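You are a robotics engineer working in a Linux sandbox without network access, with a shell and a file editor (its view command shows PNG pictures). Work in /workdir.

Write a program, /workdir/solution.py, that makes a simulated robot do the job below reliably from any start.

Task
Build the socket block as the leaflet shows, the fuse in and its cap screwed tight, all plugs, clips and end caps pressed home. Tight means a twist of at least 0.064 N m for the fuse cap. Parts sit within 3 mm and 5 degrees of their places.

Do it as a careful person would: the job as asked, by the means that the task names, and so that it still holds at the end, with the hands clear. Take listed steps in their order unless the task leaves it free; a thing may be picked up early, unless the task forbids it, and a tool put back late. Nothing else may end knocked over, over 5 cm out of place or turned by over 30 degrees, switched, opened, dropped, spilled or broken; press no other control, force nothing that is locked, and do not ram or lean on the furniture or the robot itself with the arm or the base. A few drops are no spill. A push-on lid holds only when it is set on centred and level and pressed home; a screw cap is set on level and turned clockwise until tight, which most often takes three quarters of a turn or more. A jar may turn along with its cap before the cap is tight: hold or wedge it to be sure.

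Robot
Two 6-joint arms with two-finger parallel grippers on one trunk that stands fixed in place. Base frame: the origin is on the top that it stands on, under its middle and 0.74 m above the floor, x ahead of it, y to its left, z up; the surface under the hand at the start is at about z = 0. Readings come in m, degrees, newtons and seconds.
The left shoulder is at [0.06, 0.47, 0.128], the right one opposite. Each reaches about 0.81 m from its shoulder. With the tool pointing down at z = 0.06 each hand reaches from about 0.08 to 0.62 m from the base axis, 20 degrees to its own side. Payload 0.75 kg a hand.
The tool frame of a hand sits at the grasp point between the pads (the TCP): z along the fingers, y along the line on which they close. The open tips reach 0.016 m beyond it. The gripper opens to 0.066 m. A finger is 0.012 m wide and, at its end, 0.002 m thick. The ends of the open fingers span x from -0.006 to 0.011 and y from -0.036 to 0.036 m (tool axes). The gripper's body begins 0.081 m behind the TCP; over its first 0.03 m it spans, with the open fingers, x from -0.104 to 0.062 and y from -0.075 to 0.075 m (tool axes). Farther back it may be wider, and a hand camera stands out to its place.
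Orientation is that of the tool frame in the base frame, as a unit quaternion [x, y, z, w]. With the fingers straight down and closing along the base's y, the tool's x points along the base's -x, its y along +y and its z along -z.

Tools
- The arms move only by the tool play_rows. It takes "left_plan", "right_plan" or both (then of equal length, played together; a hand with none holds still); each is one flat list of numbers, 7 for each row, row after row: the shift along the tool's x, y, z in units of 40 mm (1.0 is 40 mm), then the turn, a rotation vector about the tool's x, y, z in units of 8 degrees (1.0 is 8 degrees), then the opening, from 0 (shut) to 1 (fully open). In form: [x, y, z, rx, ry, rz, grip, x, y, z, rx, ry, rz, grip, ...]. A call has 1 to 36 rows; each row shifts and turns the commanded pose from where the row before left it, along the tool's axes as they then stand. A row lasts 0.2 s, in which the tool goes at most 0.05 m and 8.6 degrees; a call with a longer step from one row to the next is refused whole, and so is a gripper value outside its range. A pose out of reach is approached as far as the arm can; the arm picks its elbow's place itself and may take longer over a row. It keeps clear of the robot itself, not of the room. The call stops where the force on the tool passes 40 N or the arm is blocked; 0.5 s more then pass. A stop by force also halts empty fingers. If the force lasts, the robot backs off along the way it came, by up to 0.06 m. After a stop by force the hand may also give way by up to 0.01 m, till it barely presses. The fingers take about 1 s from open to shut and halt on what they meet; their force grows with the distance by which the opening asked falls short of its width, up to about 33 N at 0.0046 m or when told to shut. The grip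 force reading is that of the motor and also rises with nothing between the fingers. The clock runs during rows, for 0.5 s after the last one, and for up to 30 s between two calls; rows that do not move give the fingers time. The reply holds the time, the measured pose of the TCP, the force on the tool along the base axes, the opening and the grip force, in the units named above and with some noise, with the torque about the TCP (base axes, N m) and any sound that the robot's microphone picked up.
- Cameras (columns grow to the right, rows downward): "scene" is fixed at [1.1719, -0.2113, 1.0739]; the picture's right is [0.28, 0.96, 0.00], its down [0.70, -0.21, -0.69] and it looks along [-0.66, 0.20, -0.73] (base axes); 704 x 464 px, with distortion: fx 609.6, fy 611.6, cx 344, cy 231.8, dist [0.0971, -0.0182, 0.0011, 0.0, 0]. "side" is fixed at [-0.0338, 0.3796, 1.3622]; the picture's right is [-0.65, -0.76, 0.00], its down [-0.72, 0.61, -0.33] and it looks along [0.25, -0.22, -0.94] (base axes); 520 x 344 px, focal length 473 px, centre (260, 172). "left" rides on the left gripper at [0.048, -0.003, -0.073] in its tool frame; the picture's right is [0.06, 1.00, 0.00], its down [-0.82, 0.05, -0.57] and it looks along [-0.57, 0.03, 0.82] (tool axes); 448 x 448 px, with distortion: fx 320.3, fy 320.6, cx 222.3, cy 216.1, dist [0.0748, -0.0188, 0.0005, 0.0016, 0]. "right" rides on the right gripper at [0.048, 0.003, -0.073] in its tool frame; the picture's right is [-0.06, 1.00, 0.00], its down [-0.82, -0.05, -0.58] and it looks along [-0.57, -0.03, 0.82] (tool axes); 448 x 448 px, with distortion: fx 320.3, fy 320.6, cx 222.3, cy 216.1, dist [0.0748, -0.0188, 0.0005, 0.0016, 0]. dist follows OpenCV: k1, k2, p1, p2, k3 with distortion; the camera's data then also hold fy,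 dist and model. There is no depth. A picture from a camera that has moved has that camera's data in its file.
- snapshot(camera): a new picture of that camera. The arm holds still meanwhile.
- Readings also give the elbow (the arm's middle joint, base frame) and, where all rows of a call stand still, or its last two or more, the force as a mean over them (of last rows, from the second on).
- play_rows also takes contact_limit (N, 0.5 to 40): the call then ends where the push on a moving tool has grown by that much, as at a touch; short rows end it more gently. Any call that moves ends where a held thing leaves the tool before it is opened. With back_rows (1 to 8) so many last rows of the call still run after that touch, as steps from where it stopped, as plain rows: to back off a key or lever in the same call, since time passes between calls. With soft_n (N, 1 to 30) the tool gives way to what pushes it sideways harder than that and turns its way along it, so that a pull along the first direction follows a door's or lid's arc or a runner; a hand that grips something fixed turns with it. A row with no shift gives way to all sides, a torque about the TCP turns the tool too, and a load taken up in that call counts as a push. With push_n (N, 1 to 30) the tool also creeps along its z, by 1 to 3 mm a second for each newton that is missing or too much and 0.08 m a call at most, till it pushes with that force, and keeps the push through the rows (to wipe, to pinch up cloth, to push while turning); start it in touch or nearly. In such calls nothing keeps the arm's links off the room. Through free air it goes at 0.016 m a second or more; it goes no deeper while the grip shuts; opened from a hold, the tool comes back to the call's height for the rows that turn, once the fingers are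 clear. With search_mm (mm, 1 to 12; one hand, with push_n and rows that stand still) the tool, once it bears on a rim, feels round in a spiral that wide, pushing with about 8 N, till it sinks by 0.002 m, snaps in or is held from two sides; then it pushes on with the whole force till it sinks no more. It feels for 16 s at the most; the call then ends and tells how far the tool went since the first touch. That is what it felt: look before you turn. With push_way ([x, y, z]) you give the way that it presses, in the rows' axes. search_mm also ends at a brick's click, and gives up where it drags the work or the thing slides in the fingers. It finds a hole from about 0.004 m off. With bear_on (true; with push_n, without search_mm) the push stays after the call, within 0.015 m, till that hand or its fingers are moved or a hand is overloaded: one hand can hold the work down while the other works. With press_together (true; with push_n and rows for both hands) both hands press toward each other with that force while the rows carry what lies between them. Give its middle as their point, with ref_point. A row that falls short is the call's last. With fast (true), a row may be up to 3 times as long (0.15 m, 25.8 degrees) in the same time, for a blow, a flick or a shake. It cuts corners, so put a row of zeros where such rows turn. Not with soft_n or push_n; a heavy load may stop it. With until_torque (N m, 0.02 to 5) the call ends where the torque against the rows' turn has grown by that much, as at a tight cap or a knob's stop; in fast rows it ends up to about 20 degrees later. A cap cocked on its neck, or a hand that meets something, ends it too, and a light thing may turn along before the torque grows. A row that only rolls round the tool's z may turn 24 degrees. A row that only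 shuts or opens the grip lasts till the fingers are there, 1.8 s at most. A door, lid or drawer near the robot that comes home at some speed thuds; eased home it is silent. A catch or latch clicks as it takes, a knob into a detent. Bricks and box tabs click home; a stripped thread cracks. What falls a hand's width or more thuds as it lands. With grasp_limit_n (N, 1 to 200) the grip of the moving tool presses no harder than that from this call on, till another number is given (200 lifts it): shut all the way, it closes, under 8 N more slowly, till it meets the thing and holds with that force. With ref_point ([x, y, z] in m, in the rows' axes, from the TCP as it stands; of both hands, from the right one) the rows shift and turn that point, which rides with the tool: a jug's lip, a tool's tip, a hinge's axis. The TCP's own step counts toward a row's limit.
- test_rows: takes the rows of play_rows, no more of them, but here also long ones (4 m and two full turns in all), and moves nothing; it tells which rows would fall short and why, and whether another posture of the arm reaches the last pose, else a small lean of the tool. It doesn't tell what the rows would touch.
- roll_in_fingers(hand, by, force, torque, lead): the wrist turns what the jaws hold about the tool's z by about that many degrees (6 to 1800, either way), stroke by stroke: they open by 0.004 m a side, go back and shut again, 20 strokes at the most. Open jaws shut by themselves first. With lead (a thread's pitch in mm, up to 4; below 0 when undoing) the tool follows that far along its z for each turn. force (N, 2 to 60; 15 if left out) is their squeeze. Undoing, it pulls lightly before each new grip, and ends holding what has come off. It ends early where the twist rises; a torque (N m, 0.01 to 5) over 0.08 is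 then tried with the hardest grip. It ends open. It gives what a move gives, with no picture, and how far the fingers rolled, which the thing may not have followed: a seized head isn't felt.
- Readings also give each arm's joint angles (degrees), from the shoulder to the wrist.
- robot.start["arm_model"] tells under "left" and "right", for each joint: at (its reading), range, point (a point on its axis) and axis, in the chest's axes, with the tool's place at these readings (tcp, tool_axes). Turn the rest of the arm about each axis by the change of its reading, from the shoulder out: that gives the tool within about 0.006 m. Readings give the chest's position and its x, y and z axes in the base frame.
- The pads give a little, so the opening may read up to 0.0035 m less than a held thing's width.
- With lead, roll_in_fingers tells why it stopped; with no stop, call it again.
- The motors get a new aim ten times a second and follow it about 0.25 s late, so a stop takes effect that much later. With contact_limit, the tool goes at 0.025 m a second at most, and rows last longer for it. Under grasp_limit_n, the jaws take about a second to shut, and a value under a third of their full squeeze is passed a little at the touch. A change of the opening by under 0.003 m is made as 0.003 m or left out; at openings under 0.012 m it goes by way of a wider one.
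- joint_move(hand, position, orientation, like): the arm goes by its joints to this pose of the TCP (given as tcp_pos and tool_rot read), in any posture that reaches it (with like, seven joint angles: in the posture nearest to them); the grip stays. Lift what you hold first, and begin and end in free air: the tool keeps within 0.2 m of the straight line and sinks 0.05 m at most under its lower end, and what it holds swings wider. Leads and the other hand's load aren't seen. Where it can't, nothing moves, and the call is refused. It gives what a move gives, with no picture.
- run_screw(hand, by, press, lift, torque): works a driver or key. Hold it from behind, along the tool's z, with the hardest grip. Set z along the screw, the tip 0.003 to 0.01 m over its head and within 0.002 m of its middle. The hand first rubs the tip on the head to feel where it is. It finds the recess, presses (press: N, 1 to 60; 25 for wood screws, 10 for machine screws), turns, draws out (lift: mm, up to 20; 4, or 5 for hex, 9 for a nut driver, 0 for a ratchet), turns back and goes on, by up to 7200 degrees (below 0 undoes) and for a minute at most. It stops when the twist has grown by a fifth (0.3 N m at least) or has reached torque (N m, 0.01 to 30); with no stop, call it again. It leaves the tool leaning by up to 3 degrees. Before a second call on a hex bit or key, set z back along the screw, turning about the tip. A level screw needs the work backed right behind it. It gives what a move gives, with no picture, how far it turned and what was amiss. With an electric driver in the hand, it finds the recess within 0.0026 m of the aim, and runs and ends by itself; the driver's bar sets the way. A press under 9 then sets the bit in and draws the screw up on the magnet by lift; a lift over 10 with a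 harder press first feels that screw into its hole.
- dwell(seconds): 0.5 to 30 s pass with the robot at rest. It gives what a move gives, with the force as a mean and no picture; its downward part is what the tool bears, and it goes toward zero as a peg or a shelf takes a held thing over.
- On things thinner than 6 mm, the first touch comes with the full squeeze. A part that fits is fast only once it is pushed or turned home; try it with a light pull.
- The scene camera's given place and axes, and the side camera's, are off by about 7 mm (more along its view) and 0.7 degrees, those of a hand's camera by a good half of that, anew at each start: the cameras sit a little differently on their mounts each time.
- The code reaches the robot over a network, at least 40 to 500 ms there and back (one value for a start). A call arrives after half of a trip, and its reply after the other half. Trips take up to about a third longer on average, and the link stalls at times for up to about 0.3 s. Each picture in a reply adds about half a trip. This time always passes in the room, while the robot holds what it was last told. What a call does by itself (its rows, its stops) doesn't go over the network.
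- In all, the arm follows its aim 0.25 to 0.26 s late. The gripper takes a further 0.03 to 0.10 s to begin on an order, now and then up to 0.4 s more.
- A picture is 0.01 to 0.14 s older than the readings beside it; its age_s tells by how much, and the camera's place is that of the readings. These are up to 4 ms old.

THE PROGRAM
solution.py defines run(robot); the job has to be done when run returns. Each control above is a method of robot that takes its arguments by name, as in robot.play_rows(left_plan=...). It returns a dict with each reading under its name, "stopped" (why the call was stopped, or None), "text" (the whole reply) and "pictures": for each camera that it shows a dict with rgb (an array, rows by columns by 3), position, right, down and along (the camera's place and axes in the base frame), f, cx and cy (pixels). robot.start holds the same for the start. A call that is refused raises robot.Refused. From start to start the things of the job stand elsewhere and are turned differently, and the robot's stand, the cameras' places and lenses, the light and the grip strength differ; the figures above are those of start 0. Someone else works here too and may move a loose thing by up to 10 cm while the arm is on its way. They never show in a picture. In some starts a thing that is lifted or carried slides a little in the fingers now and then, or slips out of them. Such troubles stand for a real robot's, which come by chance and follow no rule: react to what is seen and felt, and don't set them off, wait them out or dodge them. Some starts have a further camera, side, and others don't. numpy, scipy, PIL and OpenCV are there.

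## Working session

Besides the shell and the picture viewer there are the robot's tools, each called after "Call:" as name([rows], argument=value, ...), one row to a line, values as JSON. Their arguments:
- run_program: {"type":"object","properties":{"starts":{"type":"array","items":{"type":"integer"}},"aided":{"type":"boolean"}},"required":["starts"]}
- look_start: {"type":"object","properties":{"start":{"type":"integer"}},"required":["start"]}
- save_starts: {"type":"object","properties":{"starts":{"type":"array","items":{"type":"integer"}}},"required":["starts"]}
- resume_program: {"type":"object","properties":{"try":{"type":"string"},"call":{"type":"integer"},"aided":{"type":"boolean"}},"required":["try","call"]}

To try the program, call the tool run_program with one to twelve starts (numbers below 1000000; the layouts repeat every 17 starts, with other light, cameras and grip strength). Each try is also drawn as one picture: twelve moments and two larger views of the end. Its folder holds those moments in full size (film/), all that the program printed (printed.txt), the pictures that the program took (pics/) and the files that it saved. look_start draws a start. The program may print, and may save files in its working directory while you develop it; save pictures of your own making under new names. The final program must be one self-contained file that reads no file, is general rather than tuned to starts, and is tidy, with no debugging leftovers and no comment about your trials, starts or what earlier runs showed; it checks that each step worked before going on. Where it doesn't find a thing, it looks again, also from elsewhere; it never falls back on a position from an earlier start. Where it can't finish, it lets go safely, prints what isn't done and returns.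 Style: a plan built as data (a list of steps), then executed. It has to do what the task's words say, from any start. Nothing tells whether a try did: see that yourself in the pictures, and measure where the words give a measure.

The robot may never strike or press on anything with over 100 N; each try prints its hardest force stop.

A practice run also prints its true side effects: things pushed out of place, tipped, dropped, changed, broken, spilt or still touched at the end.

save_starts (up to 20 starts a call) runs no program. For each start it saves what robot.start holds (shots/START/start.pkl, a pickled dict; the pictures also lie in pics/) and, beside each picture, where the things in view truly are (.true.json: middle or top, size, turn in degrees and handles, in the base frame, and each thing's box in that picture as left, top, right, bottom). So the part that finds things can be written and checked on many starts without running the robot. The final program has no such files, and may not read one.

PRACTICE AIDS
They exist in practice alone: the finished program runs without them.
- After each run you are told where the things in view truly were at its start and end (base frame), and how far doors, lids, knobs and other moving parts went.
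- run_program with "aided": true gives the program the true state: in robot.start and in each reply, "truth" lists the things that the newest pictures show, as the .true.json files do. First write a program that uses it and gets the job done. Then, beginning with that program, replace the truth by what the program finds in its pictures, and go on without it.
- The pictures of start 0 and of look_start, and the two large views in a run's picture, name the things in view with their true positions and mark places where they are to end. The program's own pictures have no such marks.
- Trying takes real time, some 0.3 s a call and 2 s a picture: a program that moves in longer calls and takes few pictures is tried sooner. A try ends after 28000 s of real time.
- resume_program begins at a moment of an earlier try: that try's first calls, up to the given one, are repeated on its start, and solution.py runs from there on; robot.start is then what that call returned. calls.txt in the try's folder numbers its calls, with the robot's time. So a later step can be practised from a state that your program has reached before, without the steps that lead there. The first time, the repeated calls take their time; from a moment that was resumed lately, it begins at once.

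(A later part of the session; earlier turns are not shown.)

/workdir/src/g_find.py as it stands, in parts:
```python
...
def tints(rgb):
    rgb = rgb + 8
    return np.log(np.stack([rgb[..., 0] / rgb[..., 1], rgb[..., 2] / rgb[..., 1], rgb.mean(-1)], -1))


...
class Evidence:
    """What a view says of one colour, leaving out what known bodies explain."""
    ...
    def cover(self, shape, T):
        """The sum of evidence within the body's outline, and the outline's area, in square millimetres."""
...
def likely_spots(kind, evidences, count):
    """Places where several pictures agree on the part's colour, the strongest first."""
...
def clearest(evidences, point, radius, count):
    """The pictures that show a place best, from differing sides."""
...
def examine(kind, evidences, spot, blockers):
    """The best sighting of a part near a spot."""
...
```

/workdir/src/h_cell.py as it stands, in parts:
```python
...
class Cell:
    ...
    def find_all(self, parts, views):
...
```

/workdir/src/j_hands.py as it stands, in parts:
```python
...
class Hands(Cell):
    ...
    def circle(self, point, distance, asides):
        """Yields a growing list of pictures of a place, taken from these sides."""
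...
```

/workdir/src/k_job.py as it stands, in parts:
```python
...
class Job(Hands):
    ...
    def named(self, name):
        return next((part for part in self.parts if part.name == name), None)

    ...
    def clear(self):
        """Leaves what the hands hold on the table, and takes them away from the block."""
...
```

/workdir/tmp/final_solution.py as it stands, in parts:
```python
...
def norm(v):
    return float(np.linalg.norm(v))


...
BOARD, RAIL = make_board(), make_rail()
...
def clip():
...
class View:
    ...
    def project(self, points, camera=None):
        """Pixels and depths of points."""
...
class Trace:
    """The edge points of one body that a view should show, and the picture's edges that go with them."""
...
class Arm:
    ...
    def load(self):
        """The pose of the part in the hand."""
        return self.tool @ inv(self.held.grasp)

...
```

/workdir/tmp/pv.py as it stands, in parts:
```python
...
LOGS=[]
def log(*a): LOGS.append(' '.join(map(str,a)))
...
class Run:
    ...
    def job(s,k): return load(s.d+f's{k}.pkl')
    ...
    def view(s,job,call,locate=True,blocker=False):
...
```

View /workdir/tmp/a.png

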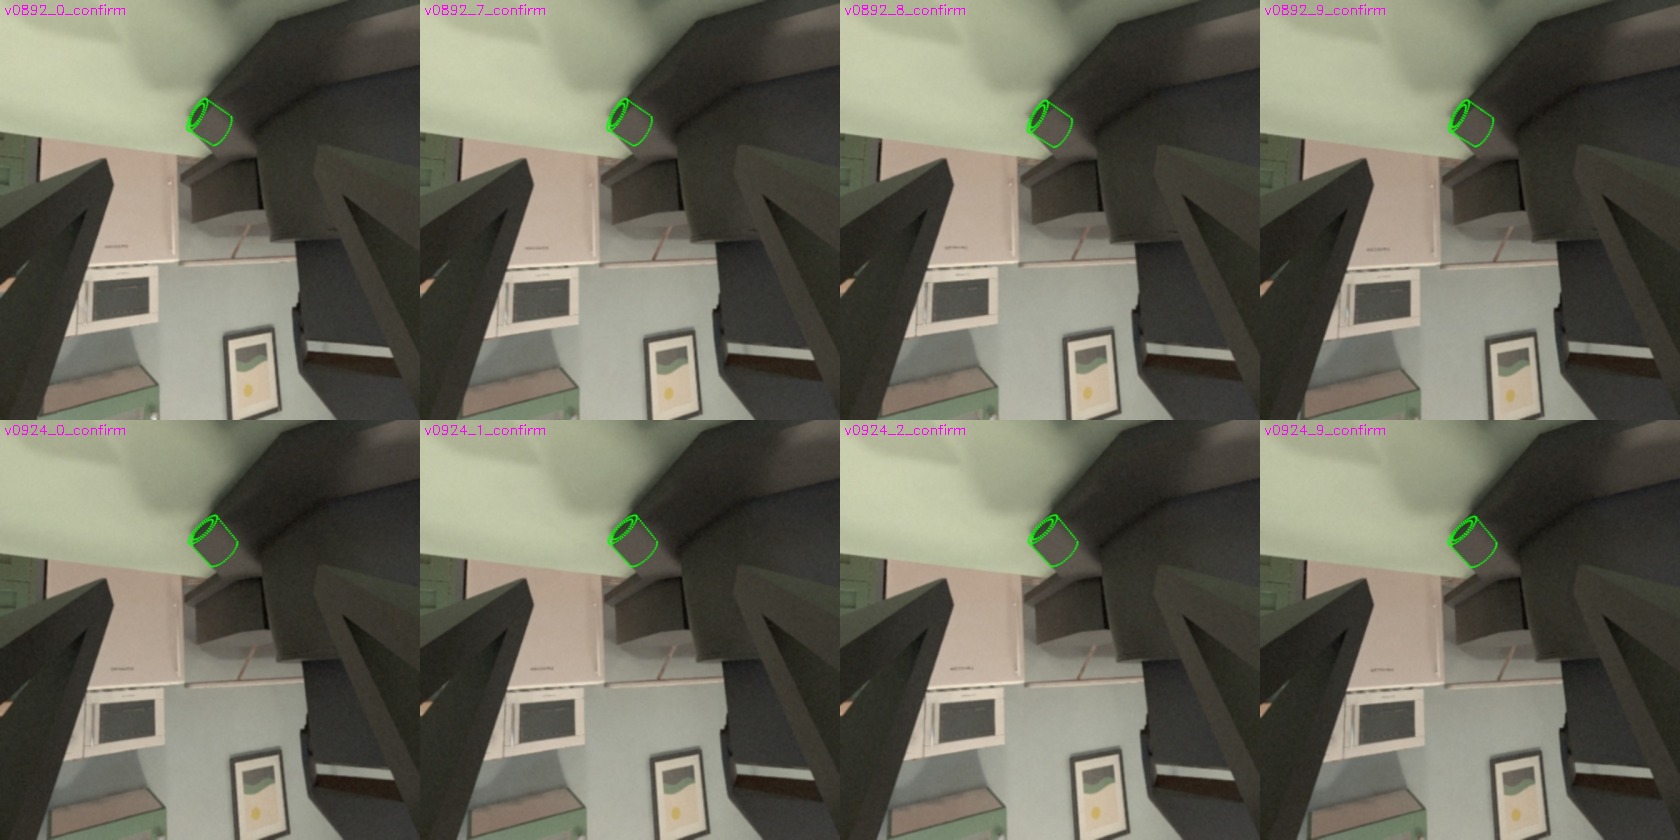

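```bash
cd /workdir && cat tmp/pv.py; grep -n "make_robot_feet" -A12 src/c_models.py | head -60; grep -n "def make_surroundings" -A14 src/c_models.py; grep -n "blockers" src/d_view.py src/f_arm.py
```

```text
exec(open('/workdir/tmp/ld.py').read())
import re
LOGS=[]
def log(*a): LOGS.append(' '.join(map(str,a)))
shots=note=lambda *a,**k:None
Sighting.__repr__=lambda s:f'<fill {s.fill:.2f} edges {s.edges:.2f}/{s.node.expected:.0f} q {s.quality:.2f} lead {np.min(getattr(s,"leads",[0,0])[1:],initial=99):.0f}>'
Node.__repr__=lambda s:f'<cam {s.share:.2f}/{s.expected:.0f} {"ok" if getattr(s,"trusted",0) else "UNTRUSTED"}>'
class Run:
    def __init__(s,name):
        s.d='/workdir/runs/'+name+'/'
        calls=[int(l.split()[0]) for l in open(s.d+'calls.txt') if 'snapshot' in l]
        files=sorted((f for f in glob.glob(s.d+'pics/*.png') if not os.path.basename(f).startswith('000')),key=lambda f:int(os.path.basename(f).split('_')[0]))
        assert len(calls)==len(files),(len(calls),len(files))
        s.pics=dict(zip(calls,files)); s.trace=pickle.load(open(s.d+'trace.pkl','rb')); s.log=open(s.d+'log.txt',errors='ignore').read().split('\n')
    def job(s,k): return load(s.d+f's{k}.pkl')
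    def calls(s,pat): return [int(l[1:l.index(']')]) for l in s.log if re.search(pat,l) and l.startswith('[')]
    def view(s,job,call,locate=True,blocker=False):
        f=s.pics[call]; hand=f.split('_')[-1][:-4]; arm=job.arms[HANDS.index(hand)]
        p=json.load(open(f[:-4]+'.json')); p['rgb']=cv2.imread(f)[:,:,::-1]
        v=View(p); v.arm=arm; v.q=arm.chain.inverse(v.read@inv(arm.given_mount))
        for a in job.arms:
            ts=[t for t in s.trace if t['call']<call and t['hand']==a.hand]
            if ts: a.width=ts[-1]['w']; a.q=ts[-1]['q']
        arm.q=v.q; v.opening=arm.width; v.mask_fingers(arm.mount,arm.width)
        if blocker: v.blockers=[(Hand(arm.partner.width),arm.partner.tool)]
        return job.develop(job.locate(v)) if locate else v
78:def make_robot_feet():
79-    """The arms' plates and columns and the camera pole, in the base frame."""
80-    solids = [Solid(corners((-45, -55, 0), (80, 55, 45))), Solid(corners((-35, -40, 0), (65, 40, 700)))]
81-    for y in (-470, 470):
82-        for radius, top in ((121, 22), (70, 175)):
83-            rim = [(60 + radius * np.cos(a), y + radius * np.sin(a)) for a in np.radians(np.arange(30, 360, 60))]
84-            solids.append(Solid([(*p, z) for p in rim for z in (0, top)]))
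85-    return solids
86-
87-
88-CUBE_TURNS = [R for R in (np.eye(3)[list(order)] * signs for order in itertools.permutations(range(3))
89-                          for signs in itertools.product((1, -1), repeat=3)) if np.linalg.det(R) > 0]
90-HALF_TURN = rot(EZ, 180)
71:def make_surroundings():
72-    """The leaflet on its stand and the basket, in the board's frame."""
73-    leaflet = [(x, y, z) for xs in ((220, 366), (420, 420)) for y in (-212, 212) for x, z in zip(xs, (0, 280))]
74-    basket = [(x, y, z) for x in (8, 400) for ys in ((-760, -760), (-473, -468)) for y, z in zip(ys, (0, 102))]
75-    return [Solid(leaflet), Solid(basket)]
76-
77-
78-def make_robot_feet():
79-    """The arms' plates and columns and the camera pole, in the base frame."""
80-    solids = [Solid(corners((-45, -55, 0), (80, 55, 45))), Solid(corners((-35, -40, 0), (65, 40, 700)))]
81-    for y in (-470, 470):
82-        for radius, top in ((121, 22), (70, 175)):
83-            rim = [(60 + radius * np.cos(a), y + radius * np.sin(a)) for a in np.radians(np.arange(30, 360, 60))]
84-            solids.append(Solid([(*p, z) for p in rim for z in (0, top)]))
85-    return solids
src/d_view.py:19:        self.spots, self.blockers = None, []
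src/d_view.py:73:    def __init__(self, view, camera, shape, T, blockers=()):
src/d_view.py:79:        keep = keep[~hidden(points[keep], eye, [(shape, T), *blockers, *view.blockers])]
src/d_view.py:150:def fit(terms, spans=(8, 5, 3, 2), blockers=()):
src/d_view.py:159:            traces.append(Trace(view, camera.T, shape, body.T, [*others, *blockers]).search(span or 3))
src/d_view.py:217:def find_camera(view, camera, cov, bodies, blockers=()):
src/d_view.py:222:        traces = [Trace(view, trial, s, T, [b for b in [*bodies, *blockers] if b[0] is not s]) for s, T in bodies]
src/d_view.py:228:        fit([(view, node, s, Node(T)) for s, T in bodies], (10, 7, 5, 3), blockers)
src/f_arm.py:227:        view.blockers = [] if self.partner.parked else [(Hand(self.partner.width), self.partner.tool)]
```

```bash
cd /workdir && cat src/f_arm.py
```

```text
# ---------------------------------------------------------------- one arm

OPEN = 66.0


def read_pose(reply, hand):
    return pose(Rotation.from_quat(reply[hand + "_tool_rot"]).as_matrix(), 1000 * np.array(reply[hand + "_tcp_pos"], float))


class Arm:
    """Drives one arm in joint space, against the play that friction gives each joint."""
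    PLAY = np.array([0.14, 0.52, 0.44, 0.13, 0.21, 0.19])
    PLAY_PER_LOAD = np.array([0, 0.08, 0, 0, 0, 0])
    SAG_PER_LOAD = np.array([0, -0.19, -0.1, -0.6, -0.5, 0])
    STIFFNESS = np.array([0.75, 4.6, 3.96, 0.175, 0.65, 0.18])
    WAIST = 76.2

    def __init__(self, robot, hand, calibration):
        start = robot.start
        self.robot, self.hand, self.calibration = robot, hand, calibration
        self.index, self.side = HANDS.index(hand), 1 if hand == "left" else -1
        self.chain = Chain(start["arm_model"][hand], pose(np.array(start["chest axes"], float).T,
                                                          1000 * np.array(start["chest position"], float)))
        self.limits = self.chain.limits + (6, -6)
        self.limits[0], self.limits[2, 0], self.limits[4, 0] = (2 - self.WAIST, self.WAIST - 2), 14, 14
        self.sounds, self.partner = collections.Counter(), None
        self.note(start)
        self.command, self.opening = self.reading, OPEN
        self.centre, self.slack = np.zeros(6), self.PLAY
        view = View(start["pictures"][hand])
        self.given_mount = inv(self.reading) @ view.read
        self.mount = find_mount(view, self.given_mount, self.width).T
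        self.held, self.parked = None, False
        self.calls = np.inf

    def take(self, reply):
        """Takes in the reply to a move; returns why the robot stopped, or None."""
        for arm in (self, self.partner):
            arm.hear(reply)
            arm.note(reply)
        stopped = reply["stopped"] or next((key for key in reply if "out of reach" in key), None)
        if stopped:
            log("STOPPED", self.hand, stopped)
            self.lose_aim()
        self.check_hold("left the tool" in str(stopped))
        self.partner.check_hold()
        return stopped

    def hear(self, reply):
        self.sounds.update(re.findall("snap|pop", str(reply.get("heard"))))

    @property
    def snaps(self):
        """How many more parts have been heard to snap in than to pop out."""
        return self.sounds["snap"] - self.sounds["pop"]

    def note(self, reply):
        self.reply = reply
        self.reading = read_pose(reply, self.hand)
        self.q = self.chain.inverse(self.reading)
        self.width = 1000 * reply[self.hand + "_width"]

    @property
    def tool(self):
        return self.place(self.q)

    @property
    def load(self):
        """The pose of the part in the hand."""
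        return self.tool @ inv(self.held.grasp)

    def place(self, q):
        return self.calibration.place(self, q)

    def solve(self, T):
        """The joint readings for a true pose of the tool; NaN where the arm cannot take it."""
        q = self.calibration.solve(self, T)
        inside = ((q > self.limits[:, 0]) & (q < self.limits[:, 1])).all(-1) & self.chain.allows(q)
        return np.where(inside[..., None], q, np.nan)

    def offset(self, q, way):
        """How far the joints' aim must lie from q for them to get there going this way."""
        loads = self.chain.loads(q)
        return self.centre + self.SAG_PER_LOAD * loads + way * (self.slack + self.PLAY_PER_LOAD * np.abs(loads))

    def send(self, commands):
        """Plays commanded poses, one row each; returns why the robot stopped, or None."""
        rows, poses, last = [], [], self.command
        for T in commands:
            step = gap(T, last)
            count = max(1, int(np.ceil(max(norm(step[:3]) / 48, norm(step[3:]) / 8.3))))
            for goal in [moved(last, step * (k + 1) / count) for k in range(count)]:
                local = inv(last) @ goal
                rows.append([*local[:3, 3] / 40, *logv(local) / 8, self.opening / OPEN])
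                poses.append(goal)
                last = goal
        for k in range(0, len(rows), 36):
            plan = [float(v) for row in rows[k:k + 36] for v in row]
            reply = self.robot.play_rows(**{self.hand + "_plan": plan})
            self.command, self.calls = poses[k:k + 36][-1], self.calls + 1
            stopped = self.take(reply)
            if stopped:
                return stopped
        return None

    def check_hold(self, gone=False):
        """Raises if a part has left the shut fingers."""
        part = self.held
        if part is not None and self.opening == 0 and (gone or self.width < 0.55 * 2 * part.kind.half.min()):
            part.lose(self.load)
            self.held = None
            raise Slip(f"the {part.name} slipped out of the {self.hand} hand")

    def lose_aim(self):
        """Notes that the robot may have changed the aims of both arms by itself."""
        for arm in (self, self.partner):
            arm.command, arm.calls, arm.centre = arm.reading, np.inf, np.zeros(6)

    def regain_aim(self):
        """Tells the robot its aim outright, as the errors of relative rows add up over the calls; for free air only."""
        T = self.chain.forward(self.q + self.offset(self.q, 0) - self.centre)[0]
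        with contextlib.suppress(self.robot.Refused):
            reply = self.robot.joint_move(hand=self.hand, position=(T[:3, 3] / 1000).tolist(), like=self.reply[self.hand + "_joint angles"],
                                          orientation=Rotation.from_matrix(T[:3, :3]).as_quat().tolist())
            self.command, self.calls, self.centre = T, 0, np.zeros(6)
            self.take(reply)

    def follow(self, path, still=0, force=None, against_play=1):
        """Takes the joints along a path, pressing with a force in newtons if one is given.

        against_play tells which joints are helped over their friction. After a move through free air the
        joints' offsets are measured anew.
        """
        commands, anchor = [], self.q
        for q in path:
            anchor = np.clip(anchor, q - 0.12, q + 0.12)
            way = against_play * (q - anchor) / 0.12
            aim = q + self.offset(q, way) + (0 if force is None else self.lead(q, force))
            aim[0] = np.clip(aim[0], -self.WAIST, self.WAIST)
            commands.append(self.chain.forward(aim)[0])
        self.parked = False
        stopped = self.send(commands + commands[-1:] * still)
        note(way=way, force=force, goal=path[-1])
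        if force is None and not stopped:
            error = np.clip(path[-1] - self.q, -1, 1)
            self.centre = np.clip(0.95 * self.centre + 0.6 * error, -1.3, 1.3)
            self.slack = np.clip(self.slack + 0.06 * way * error, 0.5 * self.PLAY, 2 * self.PLAY)
        return stopped

    def lead(self, q, force):
        """How far the joints' aim must lie ahead of them for the tool to press with this force."""
        local = self.calibration.base[:3, :3].T @ force
        return np.degrees(self.chain.jacobian(q)[:3].T @ local) / 1000 / self.STIFFNESS

    def bear_down(self, path, force):
        """Presses hard; the shoulder, which has the most friction, is led ahead so that it gives way together with the elbow."""
        return self.follow(np.add(path, (0, 0.45, 0, 0, 0, 0)), 1, force, np.array([1, 0, 0, 1, 1, 1]))

    def grip(self, opening):
        self.opening = float(np.clip(opening, 12.5, OPEN)) if opening else 0.0
        self.send([self.command])

    def spaced(self, stops, pace=40.0, twist=8.0):
        """Joint angles along straight joint moves through the stops, at most pace apart."""
        path = []
        for a, b in zip(stops, stops[1:]):
            T = self.chain.forward(np.linspace(a, b, 7))[0]
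            steps = np.array([gap(B, A) for A, B in zip(T, T[1:])])
            count = 6 * max(np.linalg.norm(steps[:, :3], axis=1).max() / pace, np.linalg.norm(steps[:, 3:], axis=1).max() / twist)
            path += list(np.linspace(a, b, int(count) + 2)[1:])

    def line(self, T, pace=10.0):
        """Joint angles along a straight move of the tool, as far as the arm reaches."""
        start = self.tool
        step = gap(T, start)
        if norm(step[3:]) > 30:
            raise Trouble(f"the {self.hand} hand is not turned as it should be")
        count = int(max(norm(step[:3]) / pace, norm(step[3:]) / 5)) + 1
        path = self.calibration.solve(self, np.array([moved(start, step * (k + 1) / count) for k in range(count)]))
        path = path[np.cumsum(~(path[:, 2] > 8)) == 0]
        return path if len(path) else np.array([self.q])

    def settle(self, T, tolerance=0.6, tries=5, slack=(1, 1, 1)):
        """Brings the tool onto T by small corrections, unless something holds it back; slack widens the tolerance by axis."""
        before, last, centre = np.inf, None, self.centre
        for k in range(tries):
            error = gap(T, self.tool)
            if max(norm(error[:3] / slack), 0.5 * norm(error[3:])) < tolerance * (1 + 0.15 * k):
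                break
            if k > 1 and norm(error[:3]) > max(2.5, 0.8 * before) and error[:3] @ last[:3] > 0.8 * before ** 2:
                log("  BLOCKED", self.hand, error, self.reply[self.hand + "_ft_force"])
                self.centre = centre
                self.relax()
                return False
            before, last = norm(error[:3]), error
            if self.follow(self.line(T, 40)):
                return False
        return True

    def ease(self, T, tolerance):
        """Takes the tool straight to T where it may meet something; returns whether the way was free."""
        return not self.follow(self.line(T, 8)) and self.settle(T, tolerance, 3)

    def relax(self):
        self.follow([self.q], force=np.zeros(3))

    def solids(self, q=None):
        """The gripper and the forearm as obstacles."""
        q = self.q if q is None else q
        T = self.place(q)
        base = self.calibration.frames(self.calibration.state[self.index])[0]
        points = apply(base, self.chain.forward(q)[1])
        out = [solid.at(T) for solid in make_gripper(round(self.width))]
        for a, b in ((points[1], points[2]), (points[2], points[4])):
            out.append(Solid(corners((-45, -45, -40), (45, 45, norm(b - a) + 30))).at(pose(axes(b - a, np.cross(EZ, b - a)), a)))
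        return out

    def snap(self):
        """A picture from the hand camera, with the fingers masked, and the joint readings that go with it."""
        reply = self.robot.snapshot(camera=self.hand)
        self.hear(reply)
        self.partner.hear(reply)
        view = View(reply["pictures"][self.hand])
        view.blockers = [] if self.partner.parked else [(Hand(self.partner.width), self.partner.tool)]
        view.arm, view.q, view.opening = self, self.chain.inverse(view.read @ inv(self.given_mount)), self.width
        view.mask_fingers(self.mount, self.width)
        self.q = view.q
        return view
```

```bash
cd /workdir && export OMP_NUM_THREADS=1 && cat tmp/ld.py && cat > tmp/s57.py <<'EOF'
exec(open('/workdir/tmp/pv.py').read())
r=Run('031_start57'); job=r.job(-1)
for p in job.parts: print(p.name,None if p.T is None else (p.T[:3,3]+(315,85,0)).round())
calls=[c for c in r.pics if c<=51]
views=[r.view(job,c) for c in calls]
print([v.node for v in views])
cap=job.named('fuse cap')
known=[p.body for p in job.parts[:17] if p.T is not None]
kind=cap.kind
ev=[Evidence(v,kind.colour,known) for v in views]
for spot in likely_spots(kind,ev,8):
    f=examine(kind,ev,spot,[*known,(BOARD,np.eye(4))])
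    print(spot+(315,85,0),f,None if f is None else (f.T[:3,3]+(315,85,0)).round())
f=examine(kind,ev,np.array([489-315,-217-85,20.]),[*known,(BOARD,np.eye(4))]); print('true',f,f.T[:3,3]+(315,85,0))
ch=clearest(ev,np.array([489-315,-217-85,20.]),15,6)
ims=[]
for e in ch:
    p=e.view.project(np.array([489-315,-217-85,20.]))[0].astype(int)
    a=cv2.getRectSubPix(np.uint8(np.clip(e.view.image,0,255)),(100,100),tuple(map(float,p))); b=cv2.getRectSubPix(np.uint8(127+127*e.map),(100,100),tuple(map(float,p)))
    ims.append(np.vstack([a[:,:,::-1],cv2.merge([b]*3)])); print(e.view.balance, tints(a[47:53,47:53].mean((0,1))*e.view.balance))
cv2.imwrite('/workdir/tmp/a.png',cv2.resize(np.hstack(ims),None,fx=2.5,fy=2.5))
EOF
python3 tmp/s57.py
```

```text
import sys,types,builtins,pickle,glob,os
os.chdir('/workdir')
exec(open('/workdir/tmp/lib.py').read())
builtins.GL=globals()
def load(path):
    u=pickle.Unpickler(open(path,'rb')); u.persistent_load=lambda i: None if i=='robot' else KINDS[i]
    return u.load()[1]
red outlet [470. 125.  30.]
charger module [ 483. -149.   30.]
data module [439. 213.  30.]
outlet tester [296. 476.  26.]
switch module [470.  45.  30.]
white outlet [506. 401.  30.]
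grey outlet [497. -39.  30.]
plug timer [426. 527.  26.]
end cap [175. 349.   9.]
end cap [479. 328.  19.]
phone charger [384. 449.  25.]
teal stick [ 329. -252.   18.]
pink stick [ 295. -215.   43.]
purple stick [ 240. -215.   46.]
white stick [ 405. -215.   49.]
clip [ 309. -362.   11.]
clip [ 214. -284.   19.]
fuse cap [  30. -376.   10.]
fuse [ 375. -290.   28.]
[<cam 0.90/118 ok>, <cam 0.85/572 ok>, <cam 0.86/335 ok>, <cam 0.87/471 ok>, <cam 0.92/377 ok>, <cam 0.84/399 ok>, <cam 0.92/381 ok>, <cam 0.83/285 ok>, <cam 0.88/365 ok>, <cam 0.89/686 ok>, <cam 0.90/404 ok>, <cam 0.95/166 ok>, <cam 0.73/603 ok>, <cam 0.81/336 ok>, <cam 0.90/504 ok>, <cam 0.92/373 ok>, <cam 0.82/510 ok>, <cam 0.92/509 ok>, <cam 0.81/389 ok>, <cam 0.87/417 ok>, <cam 0.91/681 ok>, <cam 0.92/349 ok>]
[  35. -379.    8.] <fill 0.70 edges 0.46/79 q 1.62 lead 4> [  31. -377.   10.]
[  51. -375.   18.] <fill 0.68 edges 0.42/81 q 1.51 lead 0> [  44. -374.   18.]
[ 491. -219.   18.] <fill 0.18 edges 0.65/114 q 1.48 lead 20> [ 490. -216.   19.]
[103. 557.   8.] <fill 0.30 edges 0.33/88 q 0.96 lead 19> [100. 560.   6.]
[  67. -371.   30.] <fill 0.65 edges 0.46/79 q 1.57 lead 4> [  54. -376.   20.]
[ 115. -371.   75.] <fill 0.33 edges 0.46/74 q 1.24 lead 4> [ 110. -375.   73.]
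[  83. -367.   75.] <fill 0.46 edges 0.41/70 q 1.27 lead 3> [  75. -373.   67.]
[115. 545.   8.] <fill 0.30 edges 0.32/88 q 0.94 lead 20> [110. 551.   8.]
true <fill 0.19 edges 0.65/103 q 1.48 lead 20> [ 489.68 -216.44   19.49]
[0.89 0.93 1.05] [ 0.04 -0.03  4.71]
[0.9  0.96 1.08] [ 0.04 -0.02  4.53]
[0.92 0.98 1.12] [0.02 0.01 4.26]
[1.02 1.09 1.24] [ 0.04 -0.01  4.04]
[0.99 1.06 1.22] [ 0.03 -0.    4.15]
[1.02 1.09 1.23] [ 0.03 -0.02  4.43]
```

View /workdir/tmp/a.png

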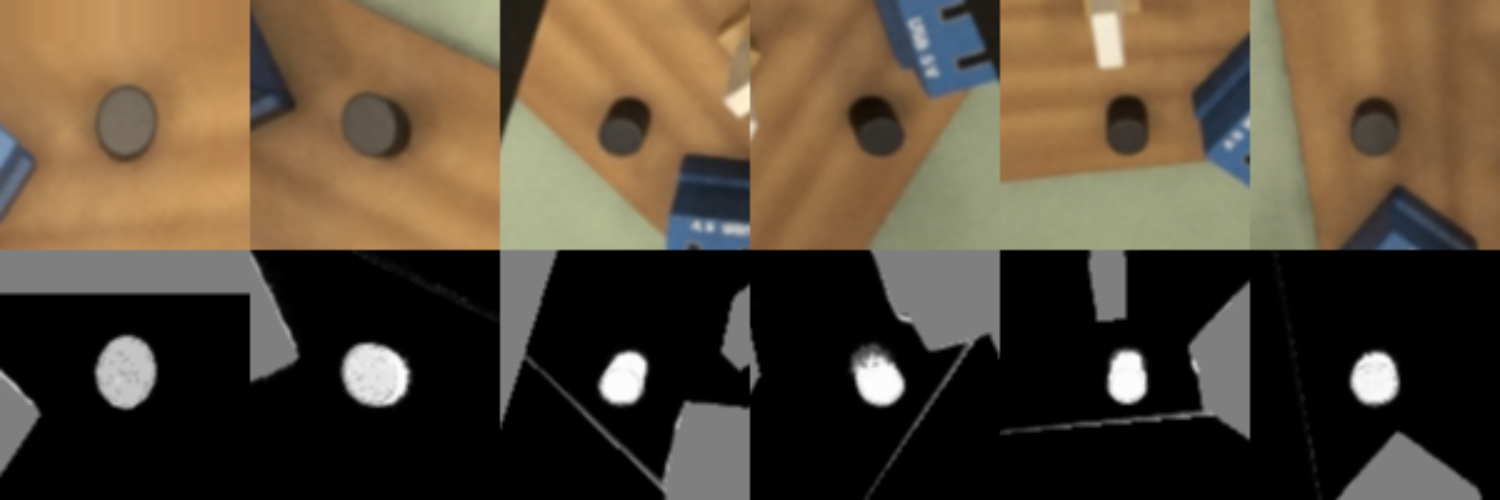

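```bash
cd /workdir && export OMP_NUM_THREADS=1 && grep -n "fuse cap" -B1 -A6 src/c_models.py | head -60; grep -n "def make_cap" -A14 src/c_models.py; cat >> tmp/s57.py <<'EOF'
ims=[]
for e in ch:
    p=e.view.project(np.array([489-315,-217-85,20.]))[0].astype(int)
    a=cv2.resize(cv2.getRectSubPix(np.uint8(np.clip(e.view.image,0,255)),(51,51),tuple(map(float,p)))[:,:,::-1],None,fx=5,fy=5)
    b=cv2.resize(cv2.merge([cv2.getRectSubPix(np.uint8(127+127*e.map),(51,51),tuple(map(float,p)))]*3),None,fx=5,fy=5)
    for q in Trace(e.view,e.view.pose,kind.shape,f.T).pixels:
        for im in (a,b): cv2.circle(im,tuple(int(x) for x in np.round((q-p+25.5)*5-0.5)),1,(0,255,0),-1)
    ims.append(np.vstack([a,b])); print(e.cover(kind.shape,f.T))
cv2.imwrite('/workdir/tmp/a.png',np.hstack(ims)); print(f.T)
EOF
python3 tmp/s57.py | tail -11; grep -ah "confirm fuse cap" runs/03[01]_*/log.txt | cut -c1-130
```

```text
200-    "clip": clip(),
201:    "fuse cap": fuse_cap(),
202-    "fuse": Kind("metal", (3, 3, 16), Shape(1.5).rod(0, 0, -16, 16, 3).band(-9.8, 3).band(9.8, 3), [rot(EX, 180)], 21.2, is_round=True),
203-}
[1.02 1.09 1.23] [ 0.03 -0.02  4.43]
(np.float64(30.69756277493278), np.float64(623.4609880953578))
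(np.float64(170.65172407146054), np.float64(685.974025434585))
(np.float64(226.29755309172697), np.float64(627.1412567413489))
(np.float64(147.02061516392942), np.float64(725.9792813517837))
(np.float64(84.47256047644575), np.float64(759.7913143381412))
(np.float64(170.21638493142413), np.float64(560.1636414381444))
[[   0.19    0.85    0.49  174.68]
 [   0.11    0.48   -0.87 -301.44]
 [  -0.98    0.22   -0.01   19.49]
 [   0.      0.      0.      1.  ]]
[629] confirm fuse cap [ -0.52  -0.29   0.13  96.56  -1.04 -44.8 ] <fill 0.56 edges 0.82/75 q 2.20 lead 0>
[631] confirm fuse cap [-0.4  -0.24  0.15 68.34 64.57 22.42] <fill 0.52 edges 0.81/112 q 2.13 lead 8>
[633] confirm fuse cap [ -0.38  -0.2    0.16  97.18  -7.   -50.02] <fill 0.51 edges 0.81/149 q 2.13 lead 20>
[656] confirm fuse cap [-1.1  -1.37  0.3  -2.   -0.82  9.44] <fill 0.33 edges 0.90/74 q 2.13 lead 20>
[726] confirm fuse cap [   0.15   -0.19    0.39   11.53   64.9  -166.45] <fill 0.54 edges 0.83/97 q 2.19 lead 1>
[728] confirm fuse cap [ 0.07 -0.1   0.41 -0.54 -1.9  -0.18] <fill 0.52 edges 0.87/115 q 2.26 lead 9>
[730] confirm fuse cap [ 0.06 -0.15  0.34  0.15 -2.03 -0.31] <fill 0.59 edges 0.87/144 q 2.33 lead 10>
[684] confirm fuse cap [ 0.18  0.26 -1.23 98.89  1.18 72.77] <fill 0.43 edges 0.85/73 q 2.12 lead 4>
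[686] confirm fuse cap [ 0.23  0.3  -1.22 99.24  2.85 74.18] <fill 0.39 edges 0.85/111 q 2.09 lead 18>
[708] confirm fuse cap [-0.46  0.32  0.77 -1.1  -0.37 -2.28] <fill 0.27 edges 0.89/75 q 2.06 lead 20>
[667] confirm fuse cap [   0.02   -0.27   -0.    -13.03 -100.19   68.8 ] <fill 0.41 edges 0.90/75 q 2.21 lead 6>
[669] confirm fuse cap [  0.08  -0.31  -0.68 -11.44 -98.07  69.57] <fill 0.43 edges 0.87/112 q 2.17 lead 18>
[689] confirm fuse cap [ 0.23  0.56  0.71 -1.4  -0.55  2.19] <fill 0.19 edges 0.90/75 q 1.99 lead 20>
[669] confirm fuse cap [ -0.3   -0.72   0.54  -9.25 -99.58  62.74] <fill 0.42 edges 0.88/74 q 2.19 lead 6>
[671] confirm fuse cap [ -0.33  -0.69   0.29 -18.17 -95.26  54.1 ] <fill 0.39 edges 0.88/112 q 2.15 lead 20>
[692] confirm fuse cap [ -0.62   0.44   1.11   0.41  -0.48 -10.84] <fill 0.34 edges 0.89/75 q 2.12 lead 20>
[792] confirm fuse cap [   0.08   -0.37    0.65    3.22    0.26 -179.77] <fill 0.56 edges 0.83/98 q 2.22 lead 3>
[794] confirm fuse cap [   0.02   -0.38    0.61    2.65    2.13 -179.56] <fill 0.59 edges 0.85/135 q 2.29 lead 0>
[796] confirm fuse cap [-0.1  -0.35  0.04  0.   -0.01  0.4 ] <fill 0.60 edges 0.85/171 q 2.30 lead 4>
[700] confirm fuse cap [  3.3   -1.55   2.98  59.33 -72.43   5.86] <fill 0.63 edges 0.67/78 q 1.96 lead 5>
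[702] confirm fuse cap [  0.65  -0.45  -1.25  60.02 -67.09   2.82] <fill 0.60 edges 0.82/111 q 2.24 lead 20>
[725] confirm fuse cap [ 0.06  0.12  1.    1.   -0.1  -5.15] <fill 0.22 edges 0.87/75 q 1.97 lead 20>
[691] confirm fuse cap [  0.25  -0.42  -0.02 -18.38 -99.14  71.78] <fill 0.31 edges 0.90/74 q 2.10 lead 4>
[693] confirm fuse cap [  0.29  -0.44  -0.25 -24.24 -93.79  65.34] <fill 0.32 edges 0.88/111 q 2.07 lead 20>
[717] confirm fuse cap [ 1.54  0.05  0.63 -1.2  -0.52  5.13] <fill 0.27 edges 0.90/75 q 2.08 lead 20>
[673] confirm fuse cap [ -0.19  -0.64   0.36 -11.71 -98.39  58.51] <fill 0.41 edges 0.90/76 q 2.20 lead 11>
[697] confirm fuse cap [ 1.49  1.07  0.54 -1.17 -0.38  0.19] <fill 0.25 edges 0.90/76 q 2.05 lead 20>
[682] confirm fuse cap [   0.3    -0.16   -0.04    0.1  -100.55   71.08] <fill 0.31 edges 0.90/75 q 2.11 lead 16>
[707] confirm fuse cap [ 0.74  0.06  0.61 -1.41 -0.77  0.46] <fill 0.24 edges 0.91/74 q 2.07 lead 20>
[647] confirm fuse cap [ -0.1   -0.27   0.63  -4.55 177.64  -0.47] <fill 0.55 edges 0.85/97 q 2.25 lead 5>
[649] confirm fuse cap [ -0.09  -0.28   0.03  -4.97 179.92   0.  ] <fill 0.62 edges 0.83/134 q 2.28 lead 4>
[651] confirm fuse cap [-0.15 -0.24  0.03  0.   -0.01 -0.13] <fill 0.62 edges 0.85/171 q 2.31 lead 0>
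[772] confirm fuse cap [ -0.24  -0.53  -0.5   -6.74 -99.31  68.13] <fill 0.44 edges 0.87/74 q 2.18 lead 7>
[774] confirm fuse cap [ -0.1   -0.5   -0.48  -6.89 -99.26  68.  ] <fill 0.42 edges 0.86/111 q 2.15 lead 20>
[795] confirm fuse cap [ 0.35  0.42  0.01 -0.   -0.   -1.04] <fill 0.28 edges 0.87/74 q 2.02 lead 20>
[888] confirm fuse cap [ -1.07  -1.38   1.32 -13.14  -0.38  -4.99] <fill 0.51 edges 0.47/99 q 1.46 lead 20>
[890] confirm fuse cap [  0.07  -1.01   1.6  -13.48  -0.74  -5.63] <fill 0.54 edges 0.48/149 q 1.49 lead 20>
[892] confirm fuse cap [ -1.19  -1.4    0.95 -12.27  -1.07  -4.04] <fill 0.53 edges 0.46/197 q 1.45 lead 20>
[903] confirm fuse cap [-1.96 -0.63 -0.19 -9.99 -1.49 -8.73] <fill 0.49 edges 0.54/98 q 1.58 lead 20>
[905] confirm fuse cap [ -1.27  -0.4    0.09 -11.01  -1.95  -9.06] <fill 0.49 edges 0.56/147 q 1.62 lead 20>
[907] confirm fuse cap [ -4.06  -1.65  -1.34 -11.04  -1.46  -9.87] <fill 0.49 edges 0.57/193 q 1.62 lead 20>
[920] confirm fuse cap [ 8.39  3.99  4.11 -0.31 -0.46 -0.77] <fill 0.53 edges 0.56/104 q 1.65 lead 20>
[922] confirm fuse cap [ 8.92  4.19  4.35 -0.71 -0.34 -1.02] <fill 0.51 edges 0.55/156 q 1.61 lead 20>
[924] confirm fuse cap [10.71  4.81  5.54 -0.7   1.38 -0.1 ] <fill 0.52 edges 0.55/210 q 1.62 lead 20>
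[938] confirm fuse cap [ 2.14  1.28  0.93 -0.14 -0.69 -1.09] <fill 0.46 edges 0.56/100 q 1.58 lead 20>
[952] confirm fuse cap [ 5.83  2.99  3.02 -0.1  -0.19  0.24] <fill 0.51 edges 0.56/103 q 1.62 lead 20>
[966] confirm fuse cap [ 2.83  1.57  1.39 -0.93 -0.91 -0.31] <fill 0.50 edges 0.57/101 q 1.64 lead 20>
[980] confirm fuse cap [ 25.44   8.77  11.22 -57.04   8.32  92.45] <fill 0.67 edges 0.55/92 q 1.77 lead 5>
[994] confirm fuse cap [ 0.7   0.75  0.18  0.35 -0.25 -0.73] <fill 0.49 edges 0.59/99 q 1.67 lead 20>
[650] confirm fuse cap [  0.17  -0.15   0.61  10.51 177.48  -0.86] <fill 0.54 edges 0.84/98 q 2.22 lead 5>
[652] confirm fuse cap [  0.04  -0.21   0.44  10.14 178.17  -0.59] <fill 0.59 edges 0.85/135 q 2.29 lead 3>
[654] confirm fuse cap [-0.06 -0.17  0.05 -0.   -0.01 -0.  ] <fill 0.58 edges 0.84/172 q 2.26 lead 1>
[667] confirm fuse cap [-30.51 101.64  -1.81  64.43  19.16  -6.12] <fill 0.21 edges 0.41/34 q 1.02 lead 1>
[728] confirm fuse cap [  2.65  -2.12   1.07  -0.7  118.3   41.15] <fill 0.78 edges 0.48/103 q 1.75 lead 7>
[730] confirm fuse cap [  0.42  -0.7   -0.98  58.22 -63.22  28.59] <fill 0.75 edges 0.74/102 q 2.23 lead 13>
[755] confirm fuse cap [ 0.06 -0.3   0.01 -0.   -0.    9.61] <fill 0.44 edges 0.85/75 q 2.14 lead 20>
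[641] confirm fuse cap [-62.41  38.43  73.49 -73.41  11.59 -38.03] <fill 0.08 edges 0.20/60 q 0.49 lead 1>
[702] confirm fuse cap [ -0.06   0.34   1.1  -15.62 101.12  73.59] <fill 0.40 edges 0.90/76 q 2.19 lead 3>
[704] confirm fuse cap [ -0.15   0.2    0.24  -9.21 102.72  69.64] <fill 0.39 edges 0.85/112 q 2.10 lead 10>
[707] confirm fuse cap [ -0.16   0.34   0.26  -4.25 101.99  65.75] <fill 0.38 edges 0.84/149 q 2.06 lead 20>
[731] confirm fuse cap [-0.47  1.22  0.01 -0.   -0.    0.02] <fill 0.31 edges 0.87/74 q 2.05 lead 20>
```

View /workdir/tmp/a.png

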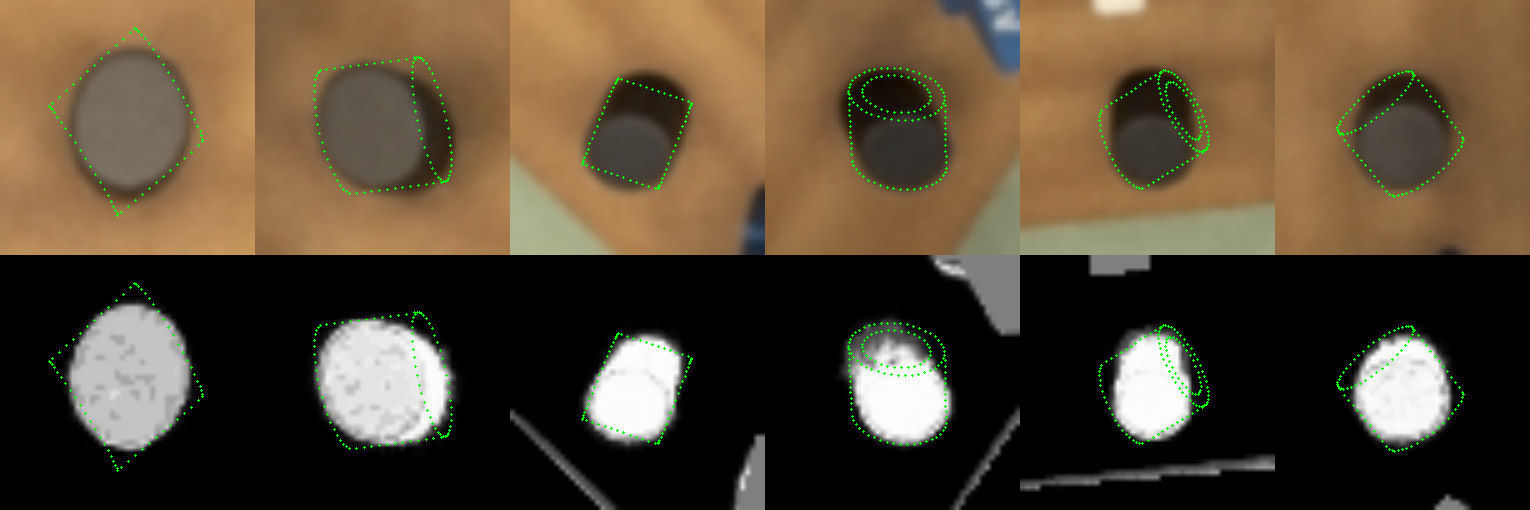

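```bash
cd /workdir && grep -n "def fuse_cap" -A12 src/c_models.py; grep -n "^class Kind" -A32 src/c_models.py; ls shots | tr '\n' ' '; ls shots/2 shots/2/pics; python3 - <<'EOF'
import json,glob
f=sorted(glob.glob('/workdir/shots/2/pics/*.true.json'))[0]; print(f); print(json.dumps(json.load(open(f)))[:700])
EOF
ls runs | grep -c . ; du -sh runs; df -h /workdir | tail -1; for d in runs/0[23]*; do [ -f $d/s-1.pkl -o -f $d/s_.pkl ] && [ -d $d/pics ] && echo -n "$(basename $d) "; done
```

```text
179:def fuse_cap():
180-    shape = Shape(1.5).rod(0, 0, -9.2, 9.2, 10.45).circle(0, 0, -9.2, 7.4, -EZ)
181-    mouth = np.array([[rot(EZ, a) @ (radius, 0, -9.2) for a in range(0, 360, 45)] for radius in (9, 3)])
182-    return Kind("black", (10.45, 10.45, 9.2), shape, tip=10.0, is_round=True, mark=mouth)
183-
184-
185-KINDS = {
186-    "switch module": module("black", switch_top),
187-    "white outlet": module("white", outlet_top),
188-    "grey outlet": module("grey", outlet_top),
189-    "red outlet": module("red", outlet_top),
190-    "charger module": module("blue", charger_top),
191-    "data module": module("green", data_top),
93:class Kind:
94-    """A sort of part. Its frame lies in the middle of its body, with z up as it stands in the finished block.
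95-
96-    half: half sizes of the body. same: turns that change nothing. tip: the length of what goes into its seat.
97-    mark: bright and dark points on its top or bottom. jaws: the axes along which it can be pinched.
98-    """
99-
100-    def __init__(self, colour, half, shape, same=(), tip=0.0, is_round=False, stands=False, mark=None, jaws=(0, 1)):
101-        self.colour, self.half, self.shape, self.tip, self.is_round = colour, np.array(half, float), shape.done(), tip, is_round
102-        self.same, self.stands, self.mark, self.jaws = [np.eye(3), *same], stands, mark, (0,) if is_round else jaws
103-        self.skin = np.concatenate([solid.skin(5) for solid in self.shape.solids])
104-        self.hull = (Shape().rod(0, 0, -half[2], half[2], half[0]) if is_round else Shape().box(-self.half, self.half, 1.5)).done()
105-        self.lookalikes = []
106-        for R in CUBE_TURNS:
107-            if np.abs(np.abs(R) @ self.half - self.half).max() < 5 and not any(self.agree(R, S) for S in self.lookalikes):
108-                self.lookalikes.append(R)
109-
110-    def span(self, axis):
111-        """The middle and the width of what the fingers hold when they close along an axis."""
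112-        tip = self.tip * (axis == 2)
113-        return -EZ * tip / 2, 2 * self.half[axis] + tip
114-
115-    def agree(self, A, B, tolerance=40):
116-        """Whether two orientations are the same to this part."""
117-        if self.is_round:
118-            return any(angle_between(A[:3, :3] @ S[:, 2], B[:3, 2]) < tolerance for S in self.same)
119-        return any(norm(logv(A[:3, :3] @ S @ B[:3, :3].T)) < tolerance for S in self.same)
120-
121-
122-def lopsided(points):
123-    """The mark of a part that is brighter at these points than opposite them."""
124-    return np.array([points, points @ HALF_TURN])
125-
0 1 10 11 12 13 14 15 16 2 3 4 5 6 7 8 9 shots/2:
pics
start.pkl

shots/2/pics:
000_left.json
000_left.png
000_left.true.json
000_right.json
000_right.png
000_right.true.json
000_scene.json
000_scene.png
000_scene.true.json
000_side.json
000_side.png
000_side.true.json
/workdir/shots/2/pics/000_left.true.json
{"time_s": 0.0, "things": [{"name": "switch module", "centre": [0.422, 0.114, 0.033], "size": [0.05, 0.05, 0.045], "yaw": 99.0, "tilt": 0, "foot_top_z": [0.01, 0.055], "box": [-15, 6, 24, 91]}, {"name": "white outlet module", "centre": [0.541, 0.372, 0.027], "size": [0.05, 0.05, 0.04], "yaw": 135.0, "tilt": 12, "foot_top_z": [0.0, 0.054], "box": [249, 174, 320, 247]}, {"name": "grey outlet module", "centre": [0.442, -0.091, 0.03], "size": [0.05, 0.05, 0.04], "yaw": 96.0, "tilt": 0, "foot_top_z": [0.01, 0.05]}, {"name": "red outlet module", "centre": [0.476, -0.19, 0.03], "size": [0.05, 0.05, 0.04], "yaw": 115.0, "tilt": 0, "foot_top_z": [0.01, 0.05]}, {"name": "charger module", "centre": [0.
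106
7.1G	runs
/dev/vda        252G  8.7G   73G  11% /
021_start0 021_start10 021_start13 021_start3 021_start6 021_start7 023_start10 023_start7 024_start1 024_start12 024_start14 024_start15 024_start2 024_start4 024_start6 024_start9 025_start19 025_start25 026_start0 026_start12 026_start15 026_start3 026_start5 026_start9 027_start29 027_start30 027_start31 027_start32 027_start33 027_start34 027_start35 027_start36 028_start2 028_start30 028_start31 028_start34 029_start37 029_start38 029_start39 029_start40 029_start41 029_start42 029_start43 029_start44 030_start45 030_start46 030_start47 030_start48 030_start49 030_start50 030_start51 030_start52 031_start53 031_start54 031_start55 031_start56 031_start57 031_start58 031_start59 031_start60 
```

```bash
cd /workdir && python3 - <<'EOF'
import glob,re,collections
rows=[]
for f in sorted(glob.glob('runs/029_*/log.txt')+glob.glob('runs/03*/log.txt')):
    L=open(f,errors='ignore').read().split('\n')
    for a,b in zip(L,L[1:]):
        m=re.match(r'\[(\d+)\] confirm ([a-z ]+) \[.*<fill (\S+) edges (\S+)/(\d+) q (\S+) lead',a)
        if m and ' confirm ' not in b: rows.append((float(m[6]),float(m[4]),float(m[3]),m[2],f[5:16],m[1],b[:60]))
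rows.sort()
print(len(rows))
for r in rows:
    if r[0]<1.85 or r[1]<0.66: print(*r)
EOF
```

```text
676
-0.26 0.37 -1.0 fuse cap 029_start43 663 [670] wide look fuse cap <fill 0.34 edges 0.58/56 q 1.49 lea
0.49 0.2 0.08 fuse cap 031_start60 641 [648] wide look fuse cap <fill 0.08 edges 0.45/26 q 0.98 lea
0.62 0.46 -0.3 switch module 030_start49 127 [134] wide look switch module <fill 0.63 edges 0.63/208 q 1.
0.67 0.43 -0.2 clip 030_start48 893 [900] wide look clip <fill 0.76 edges 0.90/102 q 2.57 lead 2
1.02 0.41 0.21 fuse cap 031_start59 667 [673] wide look fuse cap None
1.45 0.46 0.53 fuse cap 031_start57 892 [892] plan fuse cap []
1.58 0.56 0.46 fuse cap 031_start57 938 [939] STOPPED right right hand out of reach, approached as f
1.62 0.55 0.52 fuse cap 031_start57 924 [924] plan fuse cap []
1.62 0.56 0.51 fuse cap 031_start57 952 [953] STOPPED right right hand out of reach, approached as f
1.62 0.57 0.49 fuse cap 031_start57 907 [907] plan fuse cap []
1.62 0.8 0.03 plug timer 031_start55 1063 [1063] plan plug timer [('pick', 'right', 0), ('pass', 'righ
1.63 0.7 0.24 teal stick 030_start52 1372 [1372] plan teal stick 16.4 [('pick', 'right', 30), ('put', 
1.64 0.57 0.5 fuse cap 031_start57 966 [967] STOPPED right right hand out of reach, approached as f
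1.67 0.59 0.49 fuse cap 031_start57 994 [995] STOPPED right right hand out of reach, approached as f
1.77 0.55 0.67 fuse cap 031_start57 980 [981] STOPPED right right hand out of reach, approached as f
1.77 0.81 0.15 plug timer 031_start59 1100 [1100] plan plug timer [('pick', 'left', 0), ('put', 'left',
2.06 0.62 0.82 grey outlet 029_start43 290 [290] plan grey outlet 2.9 [('pick', 'right', 19), ('fit', '
```

```bash
cd /workdir && export OMP_NUM_THREADS=1 && cat > tmp/sv.py <<'EOF'
"""offline survey benchmark"""
exec(open('/workdir/tmp/pv.py').read())
import time
NAMES={'white outlet module':'white outlet','grey outlet module':'grey outlet','red outlet module':'red outlet','cord clip':'clip','memory stick':'purple stick','card reader':'pink stick'}
def truth_of(start):
    lay=start%17; sh={4:-50,7:-50,8:-50,6:50,13:50}.get(lay,0); out=[]
    for f in glob.glob(f'/workdir/shots/{lay}/pics/*.true.json'):
        for t in json.load(open(f))['things']:
            n=NAMES.get(t['name'],t['name']); c=1000*np.array(t['centre'])-(315,35+sh,0)
            if not any(m==n and norm(c-d)<3 for m,d in out): out.append((n,c))
    return out
def survey_views(name):
    r=Run(name); job=r.job(-1 if os.path.exists(r.d+'s-1.pkl') else '_')
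    calls=[c for c in r.pics if c<=52][:22]
    return r,job,[r.view(job,c) for c in calls]
if __name__=='__main__':
  for name in sys.argv[1:]:
    name=os.path.basename(name); r,job,views=survey_views(name); tr=truth_of(int(name.split('start')[1]))
    parts=[p for p in job.parts if p.name!='fuse']
    for p in parts: p.T=None
    LOGS.clear(); _s=search; Q={}
    def search(kind,*a):
        f=_s(kind,*a); Q.setdefault(id(kind),[]).append(f); return f
    t=time.time(); job.find_all(parts,views); search=_s; out=[]
    for p in parts:
        f=Q[id(p.kind)].pop(0); e=min([norm(p.T[:3,3]-c) for n,c in tr if n==p.name] or [0]) if p.T is not None else 999
        if e>16 or f.quality<1.75 or p.name=='fuse cap': out.append(f'{p.name} {"WRONG " if e>16 else ""}{e:.0f} '+(f'q{f.quality:.2f} e{f.edges:.2f}' if f else '')+(f' at {p.T[:3,3].round()}' if 16<e<999 else ''))
    print(name,f'{time.time()-t:.0f}s',' | '.join(out),flush=True)
EOF
(python3 tmp/sv.py runs/029_* runs/030_start4[5-8] > tmp/o1.txt 2>&1 &  python3 tmp/sv.py runs/030_start49 runs/030_start5* runs/031_* > tmp/o2.txt 2>&1; wait); cat tmp/o1.txt tmp/o2.txt
```

```text
029_start37 21s fuse cap 0 q1.58 e0.69
029_start38 27s fuse cap 1 q1.91 e0.83
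029_start39 24s fuse cap 1 q1.49 e0.67
029_start40 26s fuse cap 1 q1.55 e0.66
029_start41 22s fuse cap 1 q1.97 e0.85
029_start42 24s white stick 0 q1.58 e0.56 | fuse cap 1 q1.60 e0.65
029_start43 25s fuse cap WRONG 689 q2.20 e0.72 at [-65. 308.  17.]
029_start44 23s fuse cap 1 q1.53 e0.66
030_start45 27s fuse cap 1 q1.35 e0.62
030_start46 24s fuse cap 1 q1.84 e0.84
030_start47 24s fuse cap 1 q1.55 e0.70
030_start48 23s fuse cap 1 q2.10 e0.92
030_start49 21s fuse cap 1 q1.56 e0.64
030_start50 27s plug timer WRONG 999 q1.19 e0.52 | fuse cap 1 q1.89 e0.81
030_start51 26s fuse cap 1 q1.69 e0.72
030_start52 28s fuse cap 1 q1.49 e0.66
031_start53 25s fuse cap 1 q1.49 e0.62
031_start54 21s fuse cap 1 q1.52 e0.68
031_start55 23s fuse cap 1 q2.10 e0.84
031_start56 25s fuse cap 0 q1.59 e0.69
031_start57 24s fuse cap WRONG 486 q1.62 e0.46 at [-285. -461.   10.]
031_start58 23s fuse cap 0 q1.92 e0.83
031_start59 29s white outlet 0 q1.65 e0.64 | fuse cap WRONG 618 q1.91 e0.79 at [ 50. 215.  15.]
031_start60 20s fuse cap WRONG 688 q2.22 e0.74 at [-65. 308.  17.]
```

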